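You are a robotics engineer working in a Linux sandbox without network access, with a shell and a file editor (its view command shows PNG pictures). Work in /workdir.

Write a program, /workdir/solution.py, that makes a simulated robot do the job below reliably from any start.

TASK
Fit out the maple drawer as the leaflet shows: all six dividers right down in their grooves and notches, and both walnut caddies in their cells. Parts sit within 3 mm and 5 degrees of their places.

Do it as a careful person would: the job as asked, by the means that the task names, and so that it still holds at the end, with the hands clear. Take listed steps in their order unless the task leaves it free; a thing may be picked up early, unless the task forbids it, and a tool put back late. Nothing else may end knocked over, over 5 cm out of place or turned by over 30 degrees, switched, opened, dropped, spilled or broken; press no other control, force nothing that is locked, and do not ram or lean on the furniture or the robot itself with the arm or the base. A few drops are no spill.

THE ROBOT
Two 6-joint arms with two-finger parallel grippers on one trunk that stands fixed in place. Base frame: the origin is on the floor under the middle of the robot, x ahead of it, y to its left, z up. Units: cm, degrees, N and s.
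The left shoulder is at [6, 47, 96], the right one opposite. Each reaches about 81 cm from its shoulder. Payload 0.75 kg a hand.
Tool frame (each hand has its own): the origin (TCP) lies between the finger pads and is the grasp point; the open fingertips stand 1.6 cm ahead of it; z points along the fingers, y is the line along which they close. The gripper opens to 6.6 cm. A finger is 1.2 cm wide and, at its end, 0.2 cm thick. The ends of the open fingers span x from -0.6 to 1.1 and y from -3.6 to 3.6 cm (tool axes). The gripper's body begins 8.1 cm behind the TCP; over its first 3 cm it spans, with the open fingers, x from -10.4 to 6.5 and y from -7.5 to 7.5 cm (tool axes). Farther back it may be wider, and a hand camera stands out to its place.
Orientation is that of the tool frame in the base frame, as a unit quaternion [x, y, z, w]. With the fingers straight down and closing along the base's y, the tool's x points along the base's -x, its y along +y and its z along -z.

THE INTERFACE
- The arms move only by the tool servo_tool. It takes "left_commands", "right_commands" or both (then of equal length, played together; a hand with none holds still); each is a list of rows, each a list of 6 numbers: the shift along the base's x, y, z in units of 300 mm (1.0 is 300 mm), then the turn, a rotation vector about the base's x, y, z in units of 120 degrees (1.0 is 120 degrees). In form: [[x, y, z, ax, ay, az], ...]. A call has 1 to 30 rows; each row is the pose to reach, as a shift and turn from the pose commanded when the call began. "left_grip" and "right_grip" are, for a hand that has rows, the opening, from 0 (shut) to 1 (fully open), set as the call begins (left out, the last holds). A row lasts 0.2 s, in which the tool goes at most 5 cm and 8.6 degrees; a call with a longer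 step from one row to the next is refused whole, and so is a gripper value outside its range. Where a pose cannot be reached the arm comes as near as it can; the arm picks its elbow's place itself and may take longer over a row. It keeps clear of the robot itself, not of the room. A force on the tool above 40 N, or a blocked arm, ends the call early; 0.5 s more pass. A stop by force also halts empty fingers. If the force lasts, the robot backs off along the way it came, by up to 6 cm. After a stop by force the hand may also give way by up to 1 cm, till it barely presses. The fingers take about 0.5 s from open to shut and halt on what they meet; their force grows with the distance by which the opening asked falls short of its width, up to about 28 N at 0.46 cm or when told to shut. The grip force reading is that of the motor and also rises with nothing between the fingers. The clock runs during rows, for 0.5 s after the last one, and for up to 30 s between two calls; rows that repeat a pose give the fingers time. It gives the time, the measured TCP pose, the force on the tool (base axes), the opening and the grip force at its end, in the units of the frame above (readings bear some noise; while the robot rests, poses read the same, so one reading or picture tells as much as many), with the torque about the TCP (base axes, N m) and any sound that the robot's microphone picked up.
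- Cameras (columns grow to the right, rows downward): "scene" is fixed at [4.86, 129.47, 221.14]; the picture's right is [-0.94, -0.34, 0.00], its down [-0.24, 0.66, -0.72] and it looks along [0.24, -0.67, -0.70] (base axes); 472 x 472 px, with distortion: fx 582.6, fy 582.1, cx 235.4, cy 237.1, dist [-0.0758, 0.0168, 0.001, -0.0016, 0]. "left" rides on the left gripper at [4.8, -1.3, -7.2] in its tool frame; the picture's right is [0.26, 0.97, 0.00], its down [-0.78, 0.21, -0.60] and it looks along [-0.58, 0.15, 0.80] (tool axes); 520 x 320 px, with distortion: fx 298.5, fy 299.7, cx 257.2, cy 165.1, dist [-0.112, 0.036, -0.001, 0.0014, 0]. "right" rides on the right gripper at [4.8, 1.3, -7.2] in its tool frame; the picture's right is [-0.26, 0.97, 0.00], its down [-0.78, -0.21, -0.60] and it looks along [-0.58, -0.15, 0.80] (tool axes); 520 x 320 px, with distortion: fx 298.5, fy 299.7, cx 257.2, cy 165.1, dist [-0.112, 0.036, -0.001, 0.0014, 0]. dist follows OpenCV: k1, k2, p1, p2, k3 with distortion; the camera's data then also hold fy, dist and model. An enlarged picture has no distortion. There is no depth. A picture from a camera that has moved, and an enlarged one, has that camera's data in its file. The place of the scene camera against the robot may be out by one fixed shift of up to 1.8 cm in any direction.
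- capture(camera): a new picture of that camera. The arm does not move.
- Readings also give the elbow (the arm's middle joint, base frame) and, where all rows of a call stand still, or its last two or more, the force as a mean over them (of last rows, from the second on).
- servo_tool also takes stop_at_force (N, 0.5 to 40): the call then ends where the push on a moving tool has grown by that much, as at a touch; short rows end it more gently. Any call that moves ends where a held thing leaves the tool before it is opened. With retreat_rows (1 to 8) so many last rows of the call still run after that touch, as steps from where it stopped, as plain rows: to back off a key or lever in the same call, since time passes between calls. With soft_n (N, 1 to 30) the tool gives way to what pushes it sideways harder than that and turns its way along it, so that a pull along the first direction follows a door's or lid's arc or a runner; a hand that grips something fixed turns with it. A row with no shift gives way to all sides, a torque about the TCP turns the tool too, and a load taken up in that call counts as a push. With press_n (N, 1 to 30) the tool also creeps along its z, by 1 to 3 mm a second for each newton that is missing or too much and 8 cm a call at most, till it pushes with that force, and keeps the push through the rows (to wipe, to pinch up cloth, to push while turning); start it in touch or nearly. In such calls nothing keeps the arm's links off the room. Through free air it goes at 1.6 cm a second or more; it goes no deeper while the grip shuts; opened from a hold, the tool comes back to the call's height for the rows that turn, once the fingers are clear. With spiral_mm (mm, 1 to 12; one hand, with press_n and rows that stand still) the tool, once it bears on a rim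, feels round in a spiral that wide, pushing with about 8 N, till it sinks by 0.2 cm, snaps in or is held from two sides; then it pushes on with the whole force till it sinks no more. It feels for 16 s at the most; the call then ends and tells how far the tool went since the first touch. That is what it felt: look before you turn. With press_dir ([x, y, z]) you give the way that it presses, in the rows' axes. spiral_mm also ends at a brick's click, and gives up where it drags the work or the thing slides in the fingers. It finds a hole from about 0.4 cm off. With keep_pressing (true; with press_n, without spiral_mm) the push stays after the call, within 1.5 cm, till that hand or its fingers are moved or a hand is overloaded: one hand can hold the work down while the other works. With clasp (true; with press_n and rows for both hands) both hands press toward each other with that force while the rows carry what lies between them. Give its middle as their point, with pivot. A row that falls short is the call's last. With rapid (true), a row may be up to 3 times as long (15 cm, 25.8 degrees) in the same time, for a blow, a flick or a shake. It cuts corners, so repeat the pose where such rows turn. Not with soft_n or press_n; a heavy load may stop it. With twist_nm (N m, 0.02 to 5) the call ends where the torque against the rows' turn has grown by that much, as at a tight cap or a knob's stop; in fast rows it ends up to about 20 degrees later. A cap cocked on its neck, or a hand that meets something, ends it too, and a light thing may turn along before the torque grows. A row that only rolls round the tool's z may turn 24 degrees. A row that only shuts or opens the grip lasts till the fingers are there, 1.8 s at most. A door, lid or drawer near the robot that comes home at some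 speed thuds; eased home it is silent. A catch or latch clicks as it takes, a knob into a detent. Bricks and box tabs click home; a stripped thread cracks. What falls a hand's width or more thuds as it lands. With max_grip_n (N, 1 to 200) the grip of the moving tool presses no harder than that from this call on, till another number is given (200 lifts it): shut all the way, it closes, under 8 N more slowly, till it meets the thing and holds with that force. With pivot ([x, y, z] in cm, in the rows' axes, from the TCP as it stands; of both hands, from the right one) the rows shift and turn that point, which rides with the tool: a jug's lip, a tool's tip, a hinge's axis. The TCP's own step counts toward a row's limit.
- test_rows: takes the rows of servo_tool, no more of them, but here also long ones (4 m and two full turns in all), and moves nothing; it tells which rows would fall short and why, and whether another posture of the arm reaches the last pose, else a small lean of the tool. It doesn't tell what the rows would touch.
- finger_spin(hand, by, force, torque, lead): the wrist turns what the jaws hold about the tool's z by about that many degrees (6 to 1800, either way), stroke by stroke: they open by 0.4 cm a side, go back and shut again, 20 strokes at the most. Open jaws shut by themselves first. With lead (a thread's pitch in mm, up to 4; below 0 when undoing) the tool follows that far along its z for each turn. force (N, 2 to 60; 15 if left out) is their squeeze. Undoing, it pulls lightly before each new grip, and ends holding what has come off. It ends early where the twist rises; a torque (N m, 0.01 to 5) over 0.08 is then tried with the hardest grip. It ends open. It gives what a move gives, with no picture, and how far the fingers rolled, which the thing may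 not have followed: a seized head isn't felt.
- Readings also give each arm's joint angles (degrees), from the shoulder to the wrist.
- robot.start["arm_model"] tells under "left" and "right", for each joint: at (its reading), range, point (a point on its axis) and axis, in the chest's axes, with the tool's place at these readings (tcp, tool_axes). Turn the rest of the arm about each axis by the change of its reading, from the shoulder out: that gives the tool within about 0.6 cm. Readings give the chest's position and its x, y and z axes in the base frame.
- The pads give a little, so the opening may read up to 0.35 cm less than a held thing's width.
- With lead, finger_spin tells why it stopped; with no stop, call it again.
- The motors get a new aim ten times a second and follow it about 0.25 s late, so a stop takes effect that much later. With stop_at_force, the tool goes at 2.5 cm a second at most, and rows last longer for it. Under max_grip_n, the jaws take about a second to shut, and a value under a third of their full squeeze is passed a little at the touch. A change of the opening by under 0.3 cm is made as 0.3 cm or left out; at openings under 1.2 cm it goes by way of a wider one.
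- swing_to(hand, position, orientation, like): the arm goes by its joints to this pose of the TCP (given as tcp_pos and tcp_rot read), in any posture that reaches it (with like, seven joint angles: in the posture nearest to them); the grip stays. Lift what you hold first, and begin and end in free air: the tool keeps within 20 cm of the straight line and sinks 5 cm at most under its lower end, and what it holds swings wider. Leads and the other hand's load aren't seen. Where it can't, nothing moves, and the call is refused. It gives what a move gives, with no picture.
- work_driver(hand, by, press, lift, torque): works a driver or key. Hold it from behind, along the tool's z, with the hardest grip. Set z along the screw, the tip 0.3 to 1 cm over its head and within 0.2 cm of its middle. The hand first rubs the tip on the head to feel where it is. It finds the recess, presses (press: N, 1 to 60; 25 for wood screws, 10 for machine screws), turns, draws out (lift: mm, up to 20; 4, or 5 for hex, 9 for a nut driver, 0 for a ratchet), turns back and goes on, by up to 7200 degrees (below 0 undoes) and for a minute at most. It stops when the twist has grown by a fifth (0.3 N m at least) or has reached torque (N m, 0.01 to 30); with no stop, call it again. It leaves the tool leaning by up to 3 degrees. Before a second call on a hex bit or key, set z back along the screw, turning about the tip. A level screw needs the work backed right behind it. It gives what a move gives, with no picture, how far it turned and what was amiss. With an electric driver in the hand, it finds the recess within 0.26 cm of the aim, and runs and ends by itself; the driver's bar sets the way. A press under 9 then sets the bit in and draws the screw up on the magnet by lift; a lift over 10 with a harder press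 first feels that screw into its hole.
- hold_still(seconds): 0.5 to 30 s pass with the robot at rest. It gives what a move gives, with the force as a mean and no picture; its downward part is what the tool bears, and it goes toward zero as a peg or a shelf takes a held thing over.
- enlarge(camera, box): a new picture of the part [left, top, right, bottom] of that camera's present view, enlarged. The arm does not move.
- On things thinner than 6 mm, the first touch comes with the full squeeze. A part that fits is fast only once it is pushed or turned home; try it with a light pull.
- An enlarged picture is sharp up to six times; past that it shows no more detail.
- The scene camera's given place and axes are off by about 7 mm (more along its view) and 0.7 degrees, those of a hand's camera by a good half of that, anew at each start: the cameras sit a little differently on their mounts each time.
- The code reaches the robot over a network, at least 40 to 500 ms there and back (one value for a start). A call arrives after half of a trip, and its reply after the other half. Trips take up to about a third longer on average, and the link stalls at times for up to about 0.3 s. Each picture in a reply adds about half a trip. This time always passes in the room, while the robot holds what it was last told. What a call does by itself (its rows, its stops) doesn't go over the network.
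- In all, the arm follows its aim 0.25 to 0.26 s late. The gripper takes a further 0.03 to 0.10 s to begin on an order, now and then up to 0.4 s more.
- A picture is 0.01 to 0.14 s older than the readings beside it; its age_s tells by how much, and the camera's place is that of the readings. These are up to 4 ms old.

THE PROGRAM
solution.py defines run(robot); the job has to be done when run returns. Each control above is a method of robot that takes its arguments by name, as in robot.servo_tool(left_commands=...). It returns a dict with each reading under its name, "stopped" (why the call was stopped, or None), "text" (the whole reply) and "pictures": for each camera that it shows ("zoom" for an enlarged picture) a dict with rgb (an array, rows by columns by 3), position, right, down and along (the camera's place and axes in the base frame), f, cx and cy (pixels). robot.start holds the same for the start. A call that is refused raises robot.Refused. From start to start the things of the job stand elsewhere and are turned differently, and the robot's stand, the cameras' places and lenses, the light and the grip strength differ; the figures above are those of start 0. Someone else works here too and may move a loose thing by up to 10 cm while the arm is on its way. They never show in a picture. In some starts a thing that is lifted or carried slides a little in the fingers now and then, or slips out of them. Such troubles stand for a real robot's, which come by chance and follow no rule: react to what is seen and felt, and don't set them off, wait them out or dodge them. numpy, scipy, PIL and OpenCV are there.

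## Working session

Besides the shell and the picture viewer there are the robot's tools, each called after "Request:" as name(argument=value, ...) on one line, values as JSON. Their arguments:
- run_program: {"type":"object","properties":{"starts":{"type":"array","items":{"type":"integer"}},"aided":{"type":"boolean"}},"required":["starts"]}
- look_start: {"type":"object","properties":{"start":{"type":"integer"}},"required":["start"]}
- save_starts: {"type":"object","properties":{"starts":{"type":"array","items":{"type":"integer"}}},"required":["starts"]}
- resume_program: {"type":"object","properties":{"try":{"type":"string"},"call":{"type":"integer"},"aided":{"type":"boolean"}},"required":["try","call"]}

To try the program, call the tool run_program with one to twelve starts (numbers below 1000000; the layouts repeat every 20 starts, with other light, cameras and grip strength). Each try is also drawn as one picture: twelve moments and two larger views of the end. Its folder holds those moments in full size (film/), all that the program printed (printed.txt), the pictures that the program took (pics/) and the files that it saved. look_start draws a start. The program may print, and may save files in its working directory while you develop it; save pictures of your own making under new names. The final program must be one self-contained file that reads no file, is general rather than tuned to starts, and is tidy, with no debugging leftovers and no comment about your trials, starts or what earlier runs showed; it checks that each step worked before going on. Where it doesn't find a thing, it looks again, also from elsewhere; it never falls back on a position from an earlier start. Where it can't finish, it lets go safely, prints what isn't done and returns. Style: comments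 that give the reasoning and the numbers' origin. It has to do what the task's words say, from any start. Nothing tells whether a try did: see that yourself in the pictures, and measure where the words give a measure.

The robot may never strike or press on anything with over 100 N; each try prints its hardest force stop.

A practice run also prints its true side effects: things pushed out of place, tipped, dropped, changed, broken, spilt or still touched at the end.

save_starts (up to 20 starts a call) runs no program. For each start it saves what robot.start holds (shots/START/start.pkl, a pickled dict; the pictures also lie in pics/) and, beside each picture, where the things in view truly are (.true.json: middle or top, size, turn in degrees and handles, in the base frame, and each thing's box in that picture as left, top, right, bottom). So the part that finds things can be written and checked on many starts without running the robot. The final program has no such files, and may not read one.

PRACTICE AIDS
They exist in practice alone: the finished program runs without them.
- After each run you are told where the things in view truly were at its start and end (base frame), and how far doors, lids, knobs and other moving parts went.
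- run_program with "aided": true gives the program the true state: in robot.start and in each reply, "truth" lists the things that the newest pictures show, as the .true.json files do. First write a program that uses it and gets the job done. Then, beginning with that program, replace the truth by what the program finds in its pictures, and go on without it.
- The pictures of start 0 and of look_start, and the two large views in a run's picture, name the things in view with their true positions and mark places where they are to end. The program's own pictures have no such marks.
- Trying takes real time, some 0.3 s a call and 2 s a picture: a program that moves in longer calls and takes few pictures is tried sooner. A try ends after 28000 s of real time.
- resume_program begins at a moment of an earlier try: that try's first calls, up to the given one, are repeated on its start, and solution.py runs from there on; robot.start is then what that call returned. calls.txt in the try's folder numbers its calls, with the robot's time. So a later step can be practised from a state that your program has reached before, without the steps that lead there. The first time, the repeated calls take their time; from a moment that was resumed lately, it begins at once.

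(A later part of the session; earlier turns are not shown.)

```bash
cd /workdir; cat src/p5_room.py src/p6_setup.py
```

```text
# ---------------------------------------------------------------- the workplace

# Space kept free for things that are not modelled, as boxes (pose, low, high). On the
# board: the table, cloths up to 13 cm high beside it, and the leaflet, which leans back
# behind it. On the robot's base: its own deck.
KEEP_OUT = [(pose(), (-25, -99, -9), (60, 99, -BOARD)),
            (pose(), (-25, -99, 0), (60, -47, 13)), (pose(), (-25, 51, 0), (60, 99, 8)),
            (pose(rot(Y, 31 * DEG), (17, 0, -BOARD)), (0, -32, 0), (30, 32, 36))]
DECK = (pose(), (-40, -99, 0), (17, 99, 89))


def box_distance(balls, boxes):
    """The least distance from any ball to any box (pose, low, high)."""
    poses, low, high = boxes
    local = balls[:, :3] @ poses[:, :3, :3] - poses[:, None, :3, 3] @ poses[:, :3, :3]
    outside = np.maximum(low[:, None] - local, local - high[:, None])
    return (norm(np.maximum(outside, 0)) + np.minimum(outside.max(2), 0) - balls[:, 3]).min()


def ball_distance(some, others):
    return (norm(some[:, None, :3] - others[:, :3]) - some[:, 3:] - others[:, 3]).min()


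def part_balls(shape, T, spacing=2.4):
    axes = [np.linspace(a + 0.3, b - 0.3, int((b - a - 0.6) / spacing + 1.9)) for a, b in zip(shape.low, shape.high)]
    points = apply(T, list(itertools.product(*axes)))
    return np.c_[points, np.full(len(points), 0.3)]


class Workplace:
    """The robot and the kit as they are believed to be: looking at them, and moving among them."""

    def __init__(self, robot):
        self.robot, self.belief, self.rng = robot, Belief(), np.random.default_rng(0)
        belief = self.belief
        self.arms = []
        self.arms += [Arm(robot, name, belief, self.arms) for name in ('left', 'right')]
        for arm in self.arms:
            arm.aim_at(arm.q)
        self.scene = Frame(belief, None, camera_pose(robot.start['pictures']['scene']), spread(1.3, 0.7))
        # Until it is found, the kit is somewhere on the table between the arms.
        self.board = Body(belief, 'board', None, pose(p=(43, 0, TABLE + BOARD)), spread((10, 12, 0.3), (0.1, 0.1, 5)))
        # Cleats and racks leave the drawer and the dividers a little play.
        self.drawer = Body(belief, 'drawer', self.board, pose(), spread((0.08, 0.08, 0.01), (0.03, 0.03, 0.2)))
        self.dividers = [Body(belief, name, self.board, pose(p=(0, y, 0)), spread((0.15, 0.04, 0.01), (1, 0.03, 0.2)))
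                         for name, y, _ in RACKS]
        self.caddies = [Body(belief, 'caddy', self.board, pose(), np.zeros(6)) for _ in range(2)]
        self.known = [self.board, self.drawer] + self.dividers      # the caddies join when found

    def other(self, arm):
        return self.arms[arm is self.arms[0]]

    # Keeping clear.

    def boxes(self, without=(), keep_out=True):
        boxes = [(T, *box) for body in self.known if body not in without
                 for T in [body.pose()] for box in body.shape.boxes]
        boxes += [DECK] + [(self.board.pose() @ T, low, high) for T, low, high in KEEP_OUT[:4 if keep_out else 1]]
        return [np.array(column, float) for column in zip(*boxes)]

    def balls(self, arm, q=None):
        """Balls that fill an arm and what it holds."""
        if not arm.held:
            return arm.balls(q)
        T = arm.tool_at(arm.q if q is None else q) @ arm.held.local
        return np.r_[arm.balls(q), part_balls(arm.held.shape, T)]

    def clearance_of(self, arm):
        """A function that tells how far the arm, at given angles, is from everything else.
        The other arm counts as 2.5 cm nearer, since the robot shuns it by its own rules."""
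        boxes, other = self.boxes(without=[arm.held]), self.balls(self.other(arm))

        def clearance(q):
            balls = self.balls(arm, q)
            return min(box_distance(balls, boxes), ball_distance(balls, other) - 2.5)
        return clearance

    def margin(self, arm):
        """Clearance wanted on the way: 2 cm for lag and cut corners, and the arm's doubt."""
        return 2 + min(np.sqrt(np.trace(arm.tool.doubt_against(self.drawer)[:3, :3])), 5)

    def route(self, arm, goal):
        """Angles to go through, or None. Ends that lie closer than the margin lower it."""
        clearance = self.clearance_of(arm)
        need = min(self.margin(arm), clearance(arm.q) - 0.4, clearance(goal) - 0.4)

        def free(route):
            return all(clearance(q) >= need for a, b in zip([arm.q] + route, route)
                       for q in self.rng.permutation(np.linspace(a, b, int(norm(b - a) / (4 * DEG)) + 3)))

        def routes():
            yield [goal]
            for height in (4, 8, 14):
                up, over = (arm.angles_for(raised(arm.tool_at(q), height)) for q in (arm.q, goal))
                yield from ([up, goal], [over, goal], [up, over, goal])
            for wide in np.linspace(5, 30, 60) * DEG:
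                via = (arm.q + goal) / 2 + wide * self.rng.normal(size=6) * [1, 0.6, 0.6, 0.5, 0.5, 1.5]
                yield [arm.angles_for(arm.tool_at(via)), goal]
            yield [self.home(arm), goal]
        return next((r for r in routes() if all(q is not None for q in r) and free(r)), None)

    @staticmethod
    def home(arm):
        """High in front of its own shoulder, out of the other arm's way."""
        return arm.angles_for(pose(DOWN, arm.shoulder + (26, 0, 12)))

    def go(self, arm, goal):
        """Take an arm to these angles, sending the other one home if it is in the way."""
        for _ in range(3):
            route, other = self.route(arm, goal), self.other(arm)
            if route is None or ball_distance(self.balls(arm, goal), self.balls(other)) < 4:
                away = self.route(other, self.home(other))
                if away:
                    other.travel(away)
                route = self.route(arm, goal)
            if route and arm.travel(route):
                return
        raise Trouble(f'the {arm.name} arm found no free way')

    # Looking.

    def view(self, arm=None, picture=None):
        """The view of an arm's camera, or else the scene camera's; with a picture, or as planned."""
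        lens = picture or self.robot.start['pictures'][arm.name if arm else 'scene']
        view = View(arm.hand if arm else self.scene, arm.mount if arm else pose(),
                    lens['f'], (lens['cx'], lens['cy']), lens['rgb'].shape[1::-1])
        others = np.concatenate([a.balls() for a in self.arms if a is not arm])
        if arm:
            roots = [FINGER[1] + 2.1 * (FINGER[0] - FINGER[1]), FINGER[2] + 2.1 * (FINGER[3] - FINGER[2])]
            finger = np.r_[FINGER[1:3], roots] + [0, (arm.opening - OPEN) / 2, 0]
            for side in (-1, 1):
                view.hidden |= view.outline(apply(arm.tool.pose(), finger * [1, side, 1]))
        if picture:     # near where the robot should be, its grey tells just where it is
            view.develop(picture['rgb'])
            view.hidden |= view.grey & (grown(view.hidden, 30) | view.discs(others, 3) | (arm is None))
        else:
            view.hidden |= view.discs(others)
        view.hidden = grown(view.hidden, 3)
        return view

    def photograph(self, arm=None, points=None):
        """A new picture, enlarged to show these points and a little more."""
        name = arm.name if arm else 'scene'
        whole, lens = self.view(arm), self.robot.start['pictures'][name]
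        low, high = np.zeros(2), whole.size
        if points is not None:
            ideal = (whole.project(points)[0] - whole.centre) / whole.f
            r2 = np.minimum((ideal ** 2).sum(1, keepdims=True), 1.2)
            pixel = ideal * (1 + lens['dist'][0] * r2 + lens['dist'][1] * r2 ** 2) * whole.f + whole.centre
            half = np.maximum(np.ptp(pixel, axis=0) / 2 + 8, whole.size / 10)     # at most five times
            middle = np.clip((pixel.min(0) + pixel.max(0)) / 2, 20, whole.size - 20)
            low, high = np.maximum(middle - half, 0), np.minimum(middle + half, whole.size)
        picture = self.robot.enlarge(camera=name, box=[int(a) for a in (*low, *high)])['pictures']['zoom']
        if arm:
            arm.read_camera(picture)
        return self.view(arm, picture)

    def blur(self, view, body):
        """By how many pixels a body may lie off in a view."""
        C, corners = body.doubt_against(view.frame), body.shape.corners
        worst = max(np.trace(A @ C @ A.T) for A in (np.c_[np.eye(3), -skew(p)] for p in corners))
        return np.sqrt(worst) * view.f / norm(body.pose()[:3, 3] - view.T[:3, 3])

    def evidence(self, view, group):
        """+1 where a pixel has the group's colour, -0.7 where not; 0 where the robot hides
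        it or another thing accounts for the colour."""
        wood = group[0].shape.wood
        evidence = (1.7 * view.colours[wood] - 0.7) * ~view.hidden
        for body in self.known:
            if body.shape.wood == wood and body not in group:
                evidence[grown(view.outline(apply(body.pose(), body.shape.corners)), 2) & (evidence > 0)] = 0
        return evidence

    def seek(self, view, leader, group, tries=2000):
        """Put the correction on trial that lays a rigid group of parts on its colour."""
        view.refresh()
        boxes = [apply(body.pose_in(leader), body.shape.corners) for body in group]
        change, _ = search(view, self.evidence(view, group), leader.pose(), boxes,
                           leader.doubt_against(view.frame), tries)
        goal = leader.pose_in(view.frame) @ step(change)
        for _ in range(3):
            self.belief.explain(leader.motion_against(view.frame), unstep(inv(leader.pose_in(view.frame)) @ goal))

    def fit(self, view, wanted):
        """Fit the wanted bodies, leaving out those whose edges are not where they should be."""
        start = self.belief.x.copy()
        H, found = fit_edges(self.belief, view, self.known, wanted)
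        shown = [body for body in wanted if found[body][1] >= 8]
        good = [body for body in shown if found[body][0] > FOUND]
        if good and good != shown:
            self.belief.x = start
            H = fit_edges(self.belief, view, self.known, [b for b in wanted if b in good or b not in shown])[0]
        return H, found, good

    def examine(self, view, subject=None):
        """Correct the belief by a picture. Gives the bodies that it shows where they are now
        believed to be. Where edges could be mistaken for others, colour finds the way first."""
        wanted, belief, trials = self.known[1:], self.belief, []
        standing = [d for d in self.dividers if d in self.known and d.parent in (self.board, self.drawer)]
        kit_vague = self.blur(view, self.drawer) > 8
        subject_vague = subject is not None and self.blur(view, subject) > 4
        for by_colour in (False, True) if kit_vague or subject_vague else (False,):
            belief.x[:] = 0
            if by_colour and kit_vague and standing:
                self.seek(view, self.board, standing, 5000)
            if by_colour and subject_vague:
                self.seek(view, subject, [subject])
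            H, found, good = self.fit(view, wanted)
            merit = sum((share - 0.4) * count for share, count in found.values())
            trials.append((merit, belief.x.copy(), H, found, good))
        merit, belief.x, H, view.found, good = max(trials, key=lambda trial: trial[0])
        if not good or merit < (40 if kit_vague else 0):
            belief.x[:], good = 0, []
        belief.accept(H * bool(good))
        view.refresh()
        return good

    def viewpoints(self, arm, target, distances, count):
        """Angles, clear of everything, from which an arm's camera has the target in the upper
        middle of its picture, which the open fingers leave free."""
        clearance, margin = self.clearance_of(arm), self.margin(arm)
        for _ in range(60 * count):
            heading, roll = self.rng.uniform(-np.pi, np.pi, 2)
            sight = rot(Z, heading) @ rot(Y, self.rng.uniform(115, 178) * DEG) @ rot(Z, roll)
            camera = pose(sight @ rot(X, -17 * DEG), target - sight[:, Z] * self.rng.uniform(*distances))
            q = arm.angles_for(camera @ inv(arm.mount) @ arm.tool.local)
            if q is not None and abs(q[3]) < 80 * DEG and abs(q[5]) < 150 * DEG and clearance(q) > margin + 1:
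                yield q
                count -= 1
                if not count:
                    return

    def planned_view(self, arm, q):
        """The view that an arm's camera would have at the angles q."""
        now, arm.links.q = arm.q, q
        view = self.view(arm)
        arm.links.q = now
        view.frame, view.mount = self.drawer, inv(self.drawer.pose()) @ view.T
        return view


FOUND = 0.5     # a body counts as seen where this share of its plain edge points is matched


class Survey(Workplace):
    """Finding the kit, and calibrating the arms and cameras on it."""

    def find_kit(self):
        """The scene camera tells roughly where the kit is, by the pattern of red dividers."""
        for arm in self.arms:
            self.go(arm, self.home(arm))
        self.seek(self.photograph(), self.board, self.dividers, 12000)
        self.belief.accept(0 * self.belief.P)
        self.board.reset(None, self.board.local, spread((1.5, 1.5, 0.3), (0.1, 0.1, 1.5)))
        return self.examine(self.photograph(None, apply(self.board.pose(), self.board.shape.corners)))

    def find_fingers(self, arm, views):
        """Locate the fingers against the camera. They are the one thing that is dark in every view."""
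        light = np.log(np.max([view.rgb.mean(2) for view in views], 0) + 10)
        t = np.linspace(0.1, 0.9, 12)[:, None, None]
        lines = np.stack([FINGER[:-1], FINGER[1:]], 1)
        lines = np.r_[lines, lines[:, ::-1] * [1, -1, 1]]      # the finger lies to the left of each line
        points, along = lines[:, 0] + t * (lines[:, 1] - lines[:, 0]), unit(lines[:, 1] - lines[:, 0])
        view, shift = views[0], np.zeros(3)
        view.refresh()
        for width in (24, 16, 10, 6, 3, 2, 1, 1):
            shifts = shift + np.r_[np.zeros((1, 3)), 0.02 * width * self.rng.normal(size=(600, 3))]
            pixel, ahead = (view.project(apply(arm.hand.pose(), p + shifts[:, None, None]))[0]
                            for p in (points, points + 0.01 * along))
            across = unit(ahead - pixel)[..., ::-1] * [-1, 1]
            contrast = 0
            for offset in np.array([-1, -0.5, 0.5, 1]) * width:
                u, v = (pixel + offset * across).reshape(len(shifts), -1, 2).astype(np.float32).transpose(2, 0, 1)
                contrast += np.sign(offset) * cv2.remap(light, u, v, cv2.INTER_LINEAR, borderMode=cv2.BORDER_REPLICATE)
            shift = shifts[np.minimum(contrast, 2).sum(1).argmax()]
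        arm.tool.local = pose(p=shift)

    def calibrate(self, arm):
        """Look at the kit from postures that differ much, first from afar."""
        visited, views = [], []
        for _ in range(16):
            first = len(views) < 2
            side = 0 if first else 10 * np.sign(arm.shoulder[Y]) * (len(views) % 2)
            target = apply(self.drawer.pose(), (0, side, 4))
            options = list(self.viewpoints(arm, target, (42, 55) if first else (22, 42), 24))
            shown = np.array([len(Edges(self.planned_view(arm, q), self.known, self.dividers if first else
                                        [self.drawer], 12).owner) for q in options])
            novelty = [min([norm((q - v) * [1.5, 1.5, 1.5, 1, 1, 0.7]) for v in visited] + [1.5]) for q in options]
            if not options:
                continue
            visited.append(options[np.argmax(shown ** (2 if first else 0.7) * novelty)])
            self.go(arm, visited[-1])
            view = self.photograph(arm)
            if self.examine(view):
                views.append(view)
            if len(views) == 7:
                self.find_fingers(arm, views)
                return self.go(arm, self.home(arm))
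        raise Trouble(f'the {arm.name} camera does not find the drawer')
```

```bash
cd /workdir; cat src/p7_plan.py src/p8_fit.py; cat dev/build.sh dev/rec.py dev/e6.py dev/e7.py
```

```text
# ---------------------------------------------------------------- planning

AJAR = 2.6      # the opening with which the fingers pass a plate: 9 mm to spare on each side
LIFT = 8.6      # this far above its place, a part clears the drawer's rim by over 2 cm
HALF_TURN = pose(rot(Z, np.pi))


@functools.lru_cache(maxsize=None)
def grasps(shape):
    """Costs and tool poses, in a part's axes, for pinching its upright plate from above.
    Leaning along the plate gains reach. Off the middle, the part may turn in the fingers."""
    solid = np.tile(np.eye(4), (len(shape.boxes), 1, 1)), shape.boxes[:, 0], shape.boxes[:, 1]
    pad = np.array([[x, 0, z, 0] for x in (-0.4, 0.45, 1.3) for z in (0, 1.4)])
    found = []
    for along, lean, flip in itertools.product(np.arange(-9, 9.1, 0.75), range(-40, 41, 5), (0, np.pi)):
        # The middle of the pads, 4 mm off the tool's axis, comes 1 cm below the top edge.
        G = pose(rot(Y, lean * DEG) @ rot(Z, flip) @ DOWN, (along, 0, shape.high[Z] - 1)) @ pose(p=(-0.4, 0, 0))
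        if (box_distance(moved(G, np.r_[finger_balls(AJAR), HAND_BALLS]), solid) > 0.4
                and all(box_distance(point[None], solid) < 0 for point in moved(G, pad))):
            found.append(((along / 4) ** 2 + (lean / 28) ** 2, G))
    return found


def strain(arm, T):
    """How near to a straight elbow, a straight wrist or a limit the arm is between T and above it."""
    cost = 0
    for height in (LIFT, 0):
        q = arm.angles_for(raised(T, height))
        if q is None:
            return np.inf
        bends = np.array([q[2] - arm.links.crank, q[4]]) / DEG
        cost += (np.maximum(38 - bends, 0) ** 2).sum() / 150 + (q[3] / 2) ** 2 + (q[5] / 2.8) ** 8
    return cost


class Planner(Survey):
    """Choosing hands and grasps. Neither arm reaches everything, so a part may have to be
    stood down in the drawer's middle by one hand and taken on by the other."""

    def crowding(self, arm, T, boxes):
        room = min(box_distance(arm.balls(arm.angles_for(raised(T, height)), AJAR), boxes) for height in (0, LIFT))
        return (max(1.2 - room, 0) / 0.5) ** 2 if room > 0.35 else np.inf

    def leg(self, part, start, goals):
        """The cheapest (cost, arm, grasp, goal) for one move; poses are in the drawer's axes."""
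        K, boxes, options = self.drawer.pose(), self.boxes(without=[part]), []
        for arm, (cost, G) in itertools.product(self.arms, grasps(part.shape)):
            cost += strain(arm, K @ start @ G)
            if cost < np.inf:
                options += [(cost + strain(arm, K @ goal @ G), arm, G, goal) for goal in goals]
        best = np.inf, None, None, None
        for cost, arm, G, goal in sorted(options, key=lambda option: option[0]):
            if cost >= best[0]:
                break
            cost += self.crowding(arm, K @ start @ G, boxes) + self.crowding(arm, K @ goal @ G, boxes)
            if cost < best[0]:
                best = cost, arm, G, goal
        return best

    def stands(self, part):
        """Where a part can stand for a while, with a cost where that is tight: a divider on
        the floor of a lane or cell, a caddy on top of a crossing."""
        if part.name == 'caddy':
            spots = itertools.product((FRONT_RAIL, BACK_RAIL), (-INNER, INNER), [FLOOR + TALL])
        else:
            spots = itertools.product(((FRONT_RAIL + WALL - HALF_X) / 2, (FRONT_RAIL + BACK_RAIL) / 2), [0], [FLOOR])
        boxes = self.boxes(without=[part])
        for spot, turn in itertools.product(spots, range(0, 360, 10)):
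            P = pose(rot(Z, turn * DEG), spot)
            room = box_distance(part_balls(part.shape, self.drawer.pose() @ raised(P, 1), 0.6), boxes)
            if room > 0.4:
                yield 3 * max(1 - room, 0), P

    def plan(self, part, goals):
        """The next move towards one of the goals, with the cost of all the way."""
        start = part.pose_in(self.drawer)
        best = self.leg(part, start, goals)
        if best[0] > RELAY:
            onward = [(tight + self.leg(part, stand, goals)[0], stand) for tight, stand in self.stands(part)]
            for rest, stand in sorted(onward, key=lambda option: option[0]):
                if RELAY + rest >= best[0]:
                    break
                cost, *move = self.leg(part, start, [stand])
                if RELAY + rest + cost < best[0]:
                    best = RELAY + rest + cost, *move
        return best


RELAY = 6.0     # the cost of a second move: about that of a grasp 10 cm off the middle


# ---------------------------------------------------------------- handling

class Fitter(Planner):
    """Taking a part, carrying it, and putting it in while the other hand's camera watches."""

    def take(self, arm, part, grasp):
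        def over(height):
            return raised(part.pose() @ grasp, height)

        self.go(arm, arm.angles_for(over(LIFT)))
        self.examine(self.photograph(arm), part)
        arm.grip(AJAR)
        arm.line(over(LIFT), over(3.4), 0.9)
        arm.line(over(3.4), over(0), 0.6)
        arm.grip(0)
        print('   opening', arm.opening, gap(arm.tool.pose(), over(0)) * [10, 10, 10, 57, 57, 57])
        # The pads set the plate's plane. Within it, the pose is as good as the approach was.
        start = over(0)
        part.reset(arm.tool, inv(grasp), np.zeros(6))
        part.loosen(spread((0.25, 0.02, 0.25), (0.3, 1.5, 0.3)), grasp)
        arm.held = part
        arm.line(start, raised(start, 2), 0.4, free=False)
        arm.line(raised(start, 2), raised(start, LIFT), 0.9)

    def station(self, arm, part, place):
        """Send the other arm to where its camera tells most about the held part."""
        watcher, K = self.other(arm), self.drawer.pose()
        lowered = self.balls(arm, arm.angles_for(K @ place @ inv(part.local)))
        prior = np.diag(spread(0.3, 1.5) ** -2)
        ends = [np.c_[np.eye(3), -skew(corner)] for corner in part.shape.corners]

        def doubt(q):
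            view = self.planned_view(watcher, q)
            edges = Edges(view, self.known, [part], 5)
            C = np.linalg.inv(prior + edges.slope.T * edges.precision(view) @ edges.slope)
            return sum(np.trace(A @ C @ A.T) for A in ends)

        size = part.shape.high[X]
        options = [q for q in self.viewpoints(watcher, apply(K @ place, (0, 0, 6)), (18 + size / 2, 32 + size / 2), 60)
                   if ball_distance(watcher.balls(q), lowered) > 6]
        for q in sorted(options, key=doubt)[:5]:
            route = self.route(watcher, q)
            if route and watcher.travel(route):
                return

    def watch(self, arm, part, slip=1.0):
        """Measure the held part against the drawer. Gives its pose in the drawer's axes."""
        part.loosen(slip * spread((0.08, 0.005, 0.08), (0.05, 1.0, 0.05)), inv(part.local))
        corners = apply(part.pose(), part.shape.corners * [1.15, 1.15, 1])
        corners = np.r_[corners, corners - (0, 0, 3)]
        seen = [part in self.examine(self.photograph(camera, corners), part) for camera in (self.other(arm), None)]
        return part.pose_in(self.drawer)

    def insert(self, arm, part, goal):
        """Grooves and notches have lead-ins at their sides, but lengthwise there is half a
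        millimetre of play and no lead-in. So one end goes in first, short of its groove's back,
        is pushed against that, and then the rest is lowered."""
        K, half = self.drawer.pose(), part.shape.high[X]
        if part.name == 'caddy':
            side, lean = np.sign(goal[X, X]), 0         # towards the back wall
        elif part.name == 'short divider':
            side, lean = -1, 0                          # the end without the notch
        else:
            side, lean = np.sign(apply(inv(K @ goal), arm.shoulder)[X]), 0.6 / half
        corner = pose(p=(side * half, 0, 0))

        def tool(depth, shift, leaning):
            P = goal @ pose(p=(side * shift, 0, RIM - FLOOR - depth)) @ corner @ pose(rot(Y, side * lean * leaning))
            return self.drawer.pose() @ P @ inv(corner) @ inv(part.local)

        def depths(tag):
            before = part.pose_in(self.drawer)
            P = self.watch(arm, part)
            ends = [apply(inv(goal) @ Q, [(side * half, 0, 0), (-side * half, 0, 0)]) for Q in (before, P)]
            ends = [np.c_[side * e[:, 0] - [half, -half], e[:, 1], RIM - FLOOR - e[:, 2]] * 10 for e in ends]
            G = inv(part.local)
            print(f'   {tag:8s}', *ends[0].round(1), '->', *ends[1].round(1), f'lean {np.arctan2(G[0,2],-G[2,2])/DEG:.1f}', G[:3, 3])
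            return ends[1][:, 2] / 10

        high, hover, engaged = (FLOOR - RIM + RIM - FLOOR - 2.8, -0.17, 1), (-0.55, -0.17, 1), (0.55, -0.17, 1)
        pushed, level, entered = (0.55, 0.35, 1), (0.7, 0.35, 0), (1.6, 0.15, 0)
        self.go(arm, arm.angles_for(tool(*high)))
        self.station(arm, part, goal)
        depths('high')
        for attempt in range(4):
            arm.line(arm.tool.pose(), tool(*high))
            arm.line(tool(*high), tool(*hover), 0.4)
            depths('hover')
            arm.line(tool(*hover), tool(*engaged), free=False)
            if depths('engaged')[0] < 0.25:
                continue
            arm.line(tool(*engaged), tool(*pushed), free=False)
            depths('pushed')
            arm.line(tool(*pushed), tool(*level), free=False)
            if depths('level').min() < 0.25:
                continue
            arm.line(tool(*level), tool(*entered), free=False)
            if depths('entered').min() < 1.0:
                continue
            break
        arm.line(tool(*entered), tool(3.6, 0, 0), 0.4, free=False)
        depths('half')
        arm.line(tool(3.6, 0, 0), tool(6.0, 0, 0), 0.4, free=False)
        depths('down')

    def set_down(self, arm, part, place):
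        def tool(height):
            return self.drawer.pose() @ raised(place, height) @ inv(part.local)

        top = RIM + 2.8 - place[Z, 3]
        self.go(arm, arm.angles_for(tool(top)))
        self.station(arm, part, place)
        self.watch(arm, part)
        arm.line(tool(top), tool(0.7), 0.6)
        print('   over', gap(self.watch(arm, part), place) * [10, 10, 10, 57, 57, 57])
        arm.line(tool(0.7), tool(-0.2), free=False)
        print('   down', gap(self.watch(arm, part), place) * [10, 10, 10, 57, 57, 57])

    def release(self, arm, part):
        part.reset(self.drawer, part.pose_in(self.drawer), spread(0.15, 1.0))
        arm.held = None
        arm.grip(AJAR)
        start = arm.tool.pose()
        arm.line(start, raised(start, 3.5), 0.5)
        arm.line(raised(start, 3.5), raised(start, 7.5), 1.0)
        arm.grip(OPEN)
        corners = apply(part.pose(), part.shape.corners * [1.15, 1.15, 1])
        for camera in (self.other(arm), None, arm):
            self.examine(self.photograph(camera, corners if camera is not arm else None), part)

    def fit_in(self, part, goals):
        for _ in range(3):
            cost, arm, grasp, place = self.plan(part, goals)
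            print(part.name, f'cost {cost:.1f}', arm.name, grasp[:3, 3], place[:3, 3])
            self.take(arm, part, grasp)
            final = any(place is goal for goal in goals)
            (self.insert if final else self.set_down)(arm, part, place)
            self.release(arm, part)
            print('   left at', gap(part.pose_in(self.drawer), place) * [10, 10, 10, 57, 57, 57])
            if final:
                return


def places():
    """Where each part belongs, in the leaflet's order. Rails and caddies fit either way round."""
    def both_ways(P):
        return [P, P @ HALF_TURN]
    return ([both_ways(pose(rot(Z, np.pi / 2), (x, 0, FLOOR))) for x in (BACK_RAIL, FRONT_RAIL)]
            + [[pose(p=(x, side * y, FLOOR))] for x, y in ((0, INNER), (SHORT_AT, OUTER)) for side in (1, -1)]
            + [both_ways(pose(p=(CELL[X], side * CELL[Y], FLOOR))) for side in (-1, 1)])


#!/bin/bash
# usage: build.sh [dev tail files...]
cd /workdir; cat src/p*.py > dev/core.py; cat src/p*.py $(for f in "$@"; do echo dev/$f; done) > solution.py; python3 -m py_compile solution.py && rm -rf __pycache__
# ---- development only
import pickle, os, time
class Recorder:
    def __init__(s,robot):
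        s._r=robot; s.Refused=robot.Refused; s.start=robot.start; s.calls=[]
    def __getattr__(s,name):
        f=getattr(s._r,name)
        def call(**kw):
            r=f(**kw); s.calls.append((name,kw,r)); return r
        return call
    def save(s): pickle.dump(dict(start=s.start,calls=s.calls),open('log.pkl','wb'))
np.set_printoptions(precision=2,suppress=True,linewidth=200)
def draw(view,sc=2):
    im=np.clip(view.rgb,0,255).astype(np.uint8); im[view.hidden]=im[view.hidden]//2+np.array([0,0,70],np.uint8)
    im=cv2.resize(im,None,fx=sc,fy=sc,interpolation=cv2.INTER_CUBIC)
    return im
def overlay(w,view,sc=2):
    im=draw(view,sc); e=Edges(view,w.known,w.known[1:],5)
    for p in e.pixel: cv2.circle(im,tuple(np.round((p+.5)*sc-.5).astype(int)),1,(0,255,0),-1)
    return im
_examine=Workplace.examine
DEV=dict(n=0,save=True,dir='.')
def examine(self,view,subject=None,**kw):
    t=time.process_time(); b=self.blur(view,self.drawer); good=_examine(self,view,subject,**kw); DEV['n']+=1
    cam='scene' if view.frame is self.scene else [a.name for a in self.arms if a.hand is view.frame][0]
    print(f"  look {DEV['n']} call {len(getattr(self.robot,'calls',[]))} {cam} f{view.f:.0f} blur {b:.0f}",' '.join(f"{k.name[:3]}{'' if k in good else '!'}:{a:.2f}/{n}" for k,(a,n) in view.found.items() if n),f'{time.process_time()-t:.1f}s')
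    if DEV['save']: cv2.imwrite(f"{DEV['dir']}/v{DEV['n']:03d}.jpg",overlay(self,view)[...,::-1])
    return good
Workplace.examine=examine
def run(robot):
    rec=Recorder(robot)
    try: main(rec)
    finally: rec.save()
def main(robot):
    w=Fitter(robot); print('kit',w.find_kit()!=[],unstep(w.board.pose()))
    for a in w.arms: w.calibrate(a)
    for part,goals in list(zip(w.dividers,places()))[:3]:
        w.fit_in(part,goals)
    for a in w.arms: w.go(a,w.home(a)); print(a.lags/DEG)
def run(robot):
    rec=Recorder(robot)
    try: main(rec)
    finally: rec.save()
def main(robot):
    w=Fitter(robot); w.find_kit()
    for a in w.arms: w.calibrate(a)
    key=sorted(t['centre'][0] for t in robot.start['truth'] if 'caddy' in t['name'])[0]
    depth={39.0:1.0,29.6:1.8,31.5:2.6}[key]; print('DEPTH',depth)
    arm=w.arms[0]; part=w.dividers[1]; goal=places()[1][0]
    G=pose(DOWN,(0,0,5-depth))@pose(p=(-.4,0,0))
    if arm.angles_for(w.drawer.pose()@goal@G) is None or abs(arm.angles_for(w.drawer.pose()@goal@G)[5])>2: goal=places()[1][1]
    w.take(arm,part,G); half=15.65
    def tool(depth,shift,lat,lean,side):
        corner=pose(p=(side*half,0,0))
        return w.drawer.pose()@goal@pose(p=(side*shift,lat,RIM-FLOOR-depth))@corner@pose(rot(Y,side*lean*DEG))@inv(corner)@inv(part.local)
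    def show(tag,side,look=True):
        before=part.pose_in(w.drawer); P=w.watch(arm,part) if look else before
        ends=[apply(inv(goal)@Q,[(side*half,0,0),(-side*half,0,0)]) for Q in (before,P)]
        ends=[np.c_[side*e[:,0]-[half,-half],e[:,1],RIM-FLOOR-e[:,2]]*10 for e in ends]; G=inv(part.local)
        r=[c[2] for c in robot.calls if c[0]=='servo_tool'][-1]; tr=[(t['centre'],t['foot_top_z']) for t in robot.calls[-1][2]['truth'] if 'four' in t['name']]
        print(f'@  {tag:8s}',*ends[0].round(1),'->',*ends[1].round(1),f'lean {np.arctan2(G[0,2],-G[2,2])/DEG:.1f}',(arm.aim-arm.lag(arm.q,0)-arm.q)/DEG,r['left_force'],r['left_wrist_torque'],*tr)
    w.go(arm,arm.angles_for(tool(-2.8,0,0,0,1))); w.station(arm,part,goal); show('high',1)
    for k,lat in enumerate((0,0.15,-0.15,0.22,-0.22,0.1)):
        side=(-1)**k
        arm.line(arm.tool.pose(),tool(-1.5,-.17,lat,2.5,side)); arm.line(tool(-1.5,-.17,lat,2.5,side),tool(-.5,-.17,lat,2.5,side)); show(f'hov {lat}',side)
        arm.line(tool(-.5,-.17,lat,2.5,side),tool(.6,-.17,lat,2.5,side),free=False); show('in',side)
        arm.line(arm.tool.pose(),raised(arm.tool.pose(),1.8))
    for side in (1,):
        T=tool(-.5,.3,1.2,3,side); arm.line(arm.tool.pose(),raised(T,1)); arm.line(raised(T,1),T); show('rim',side)
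        for k in range(7):
            arm.line(raised(T,-.25*k),raised(T,-.25*(k+1)),free=False); show('press',side)
    print(arm.lags/DEG)
```

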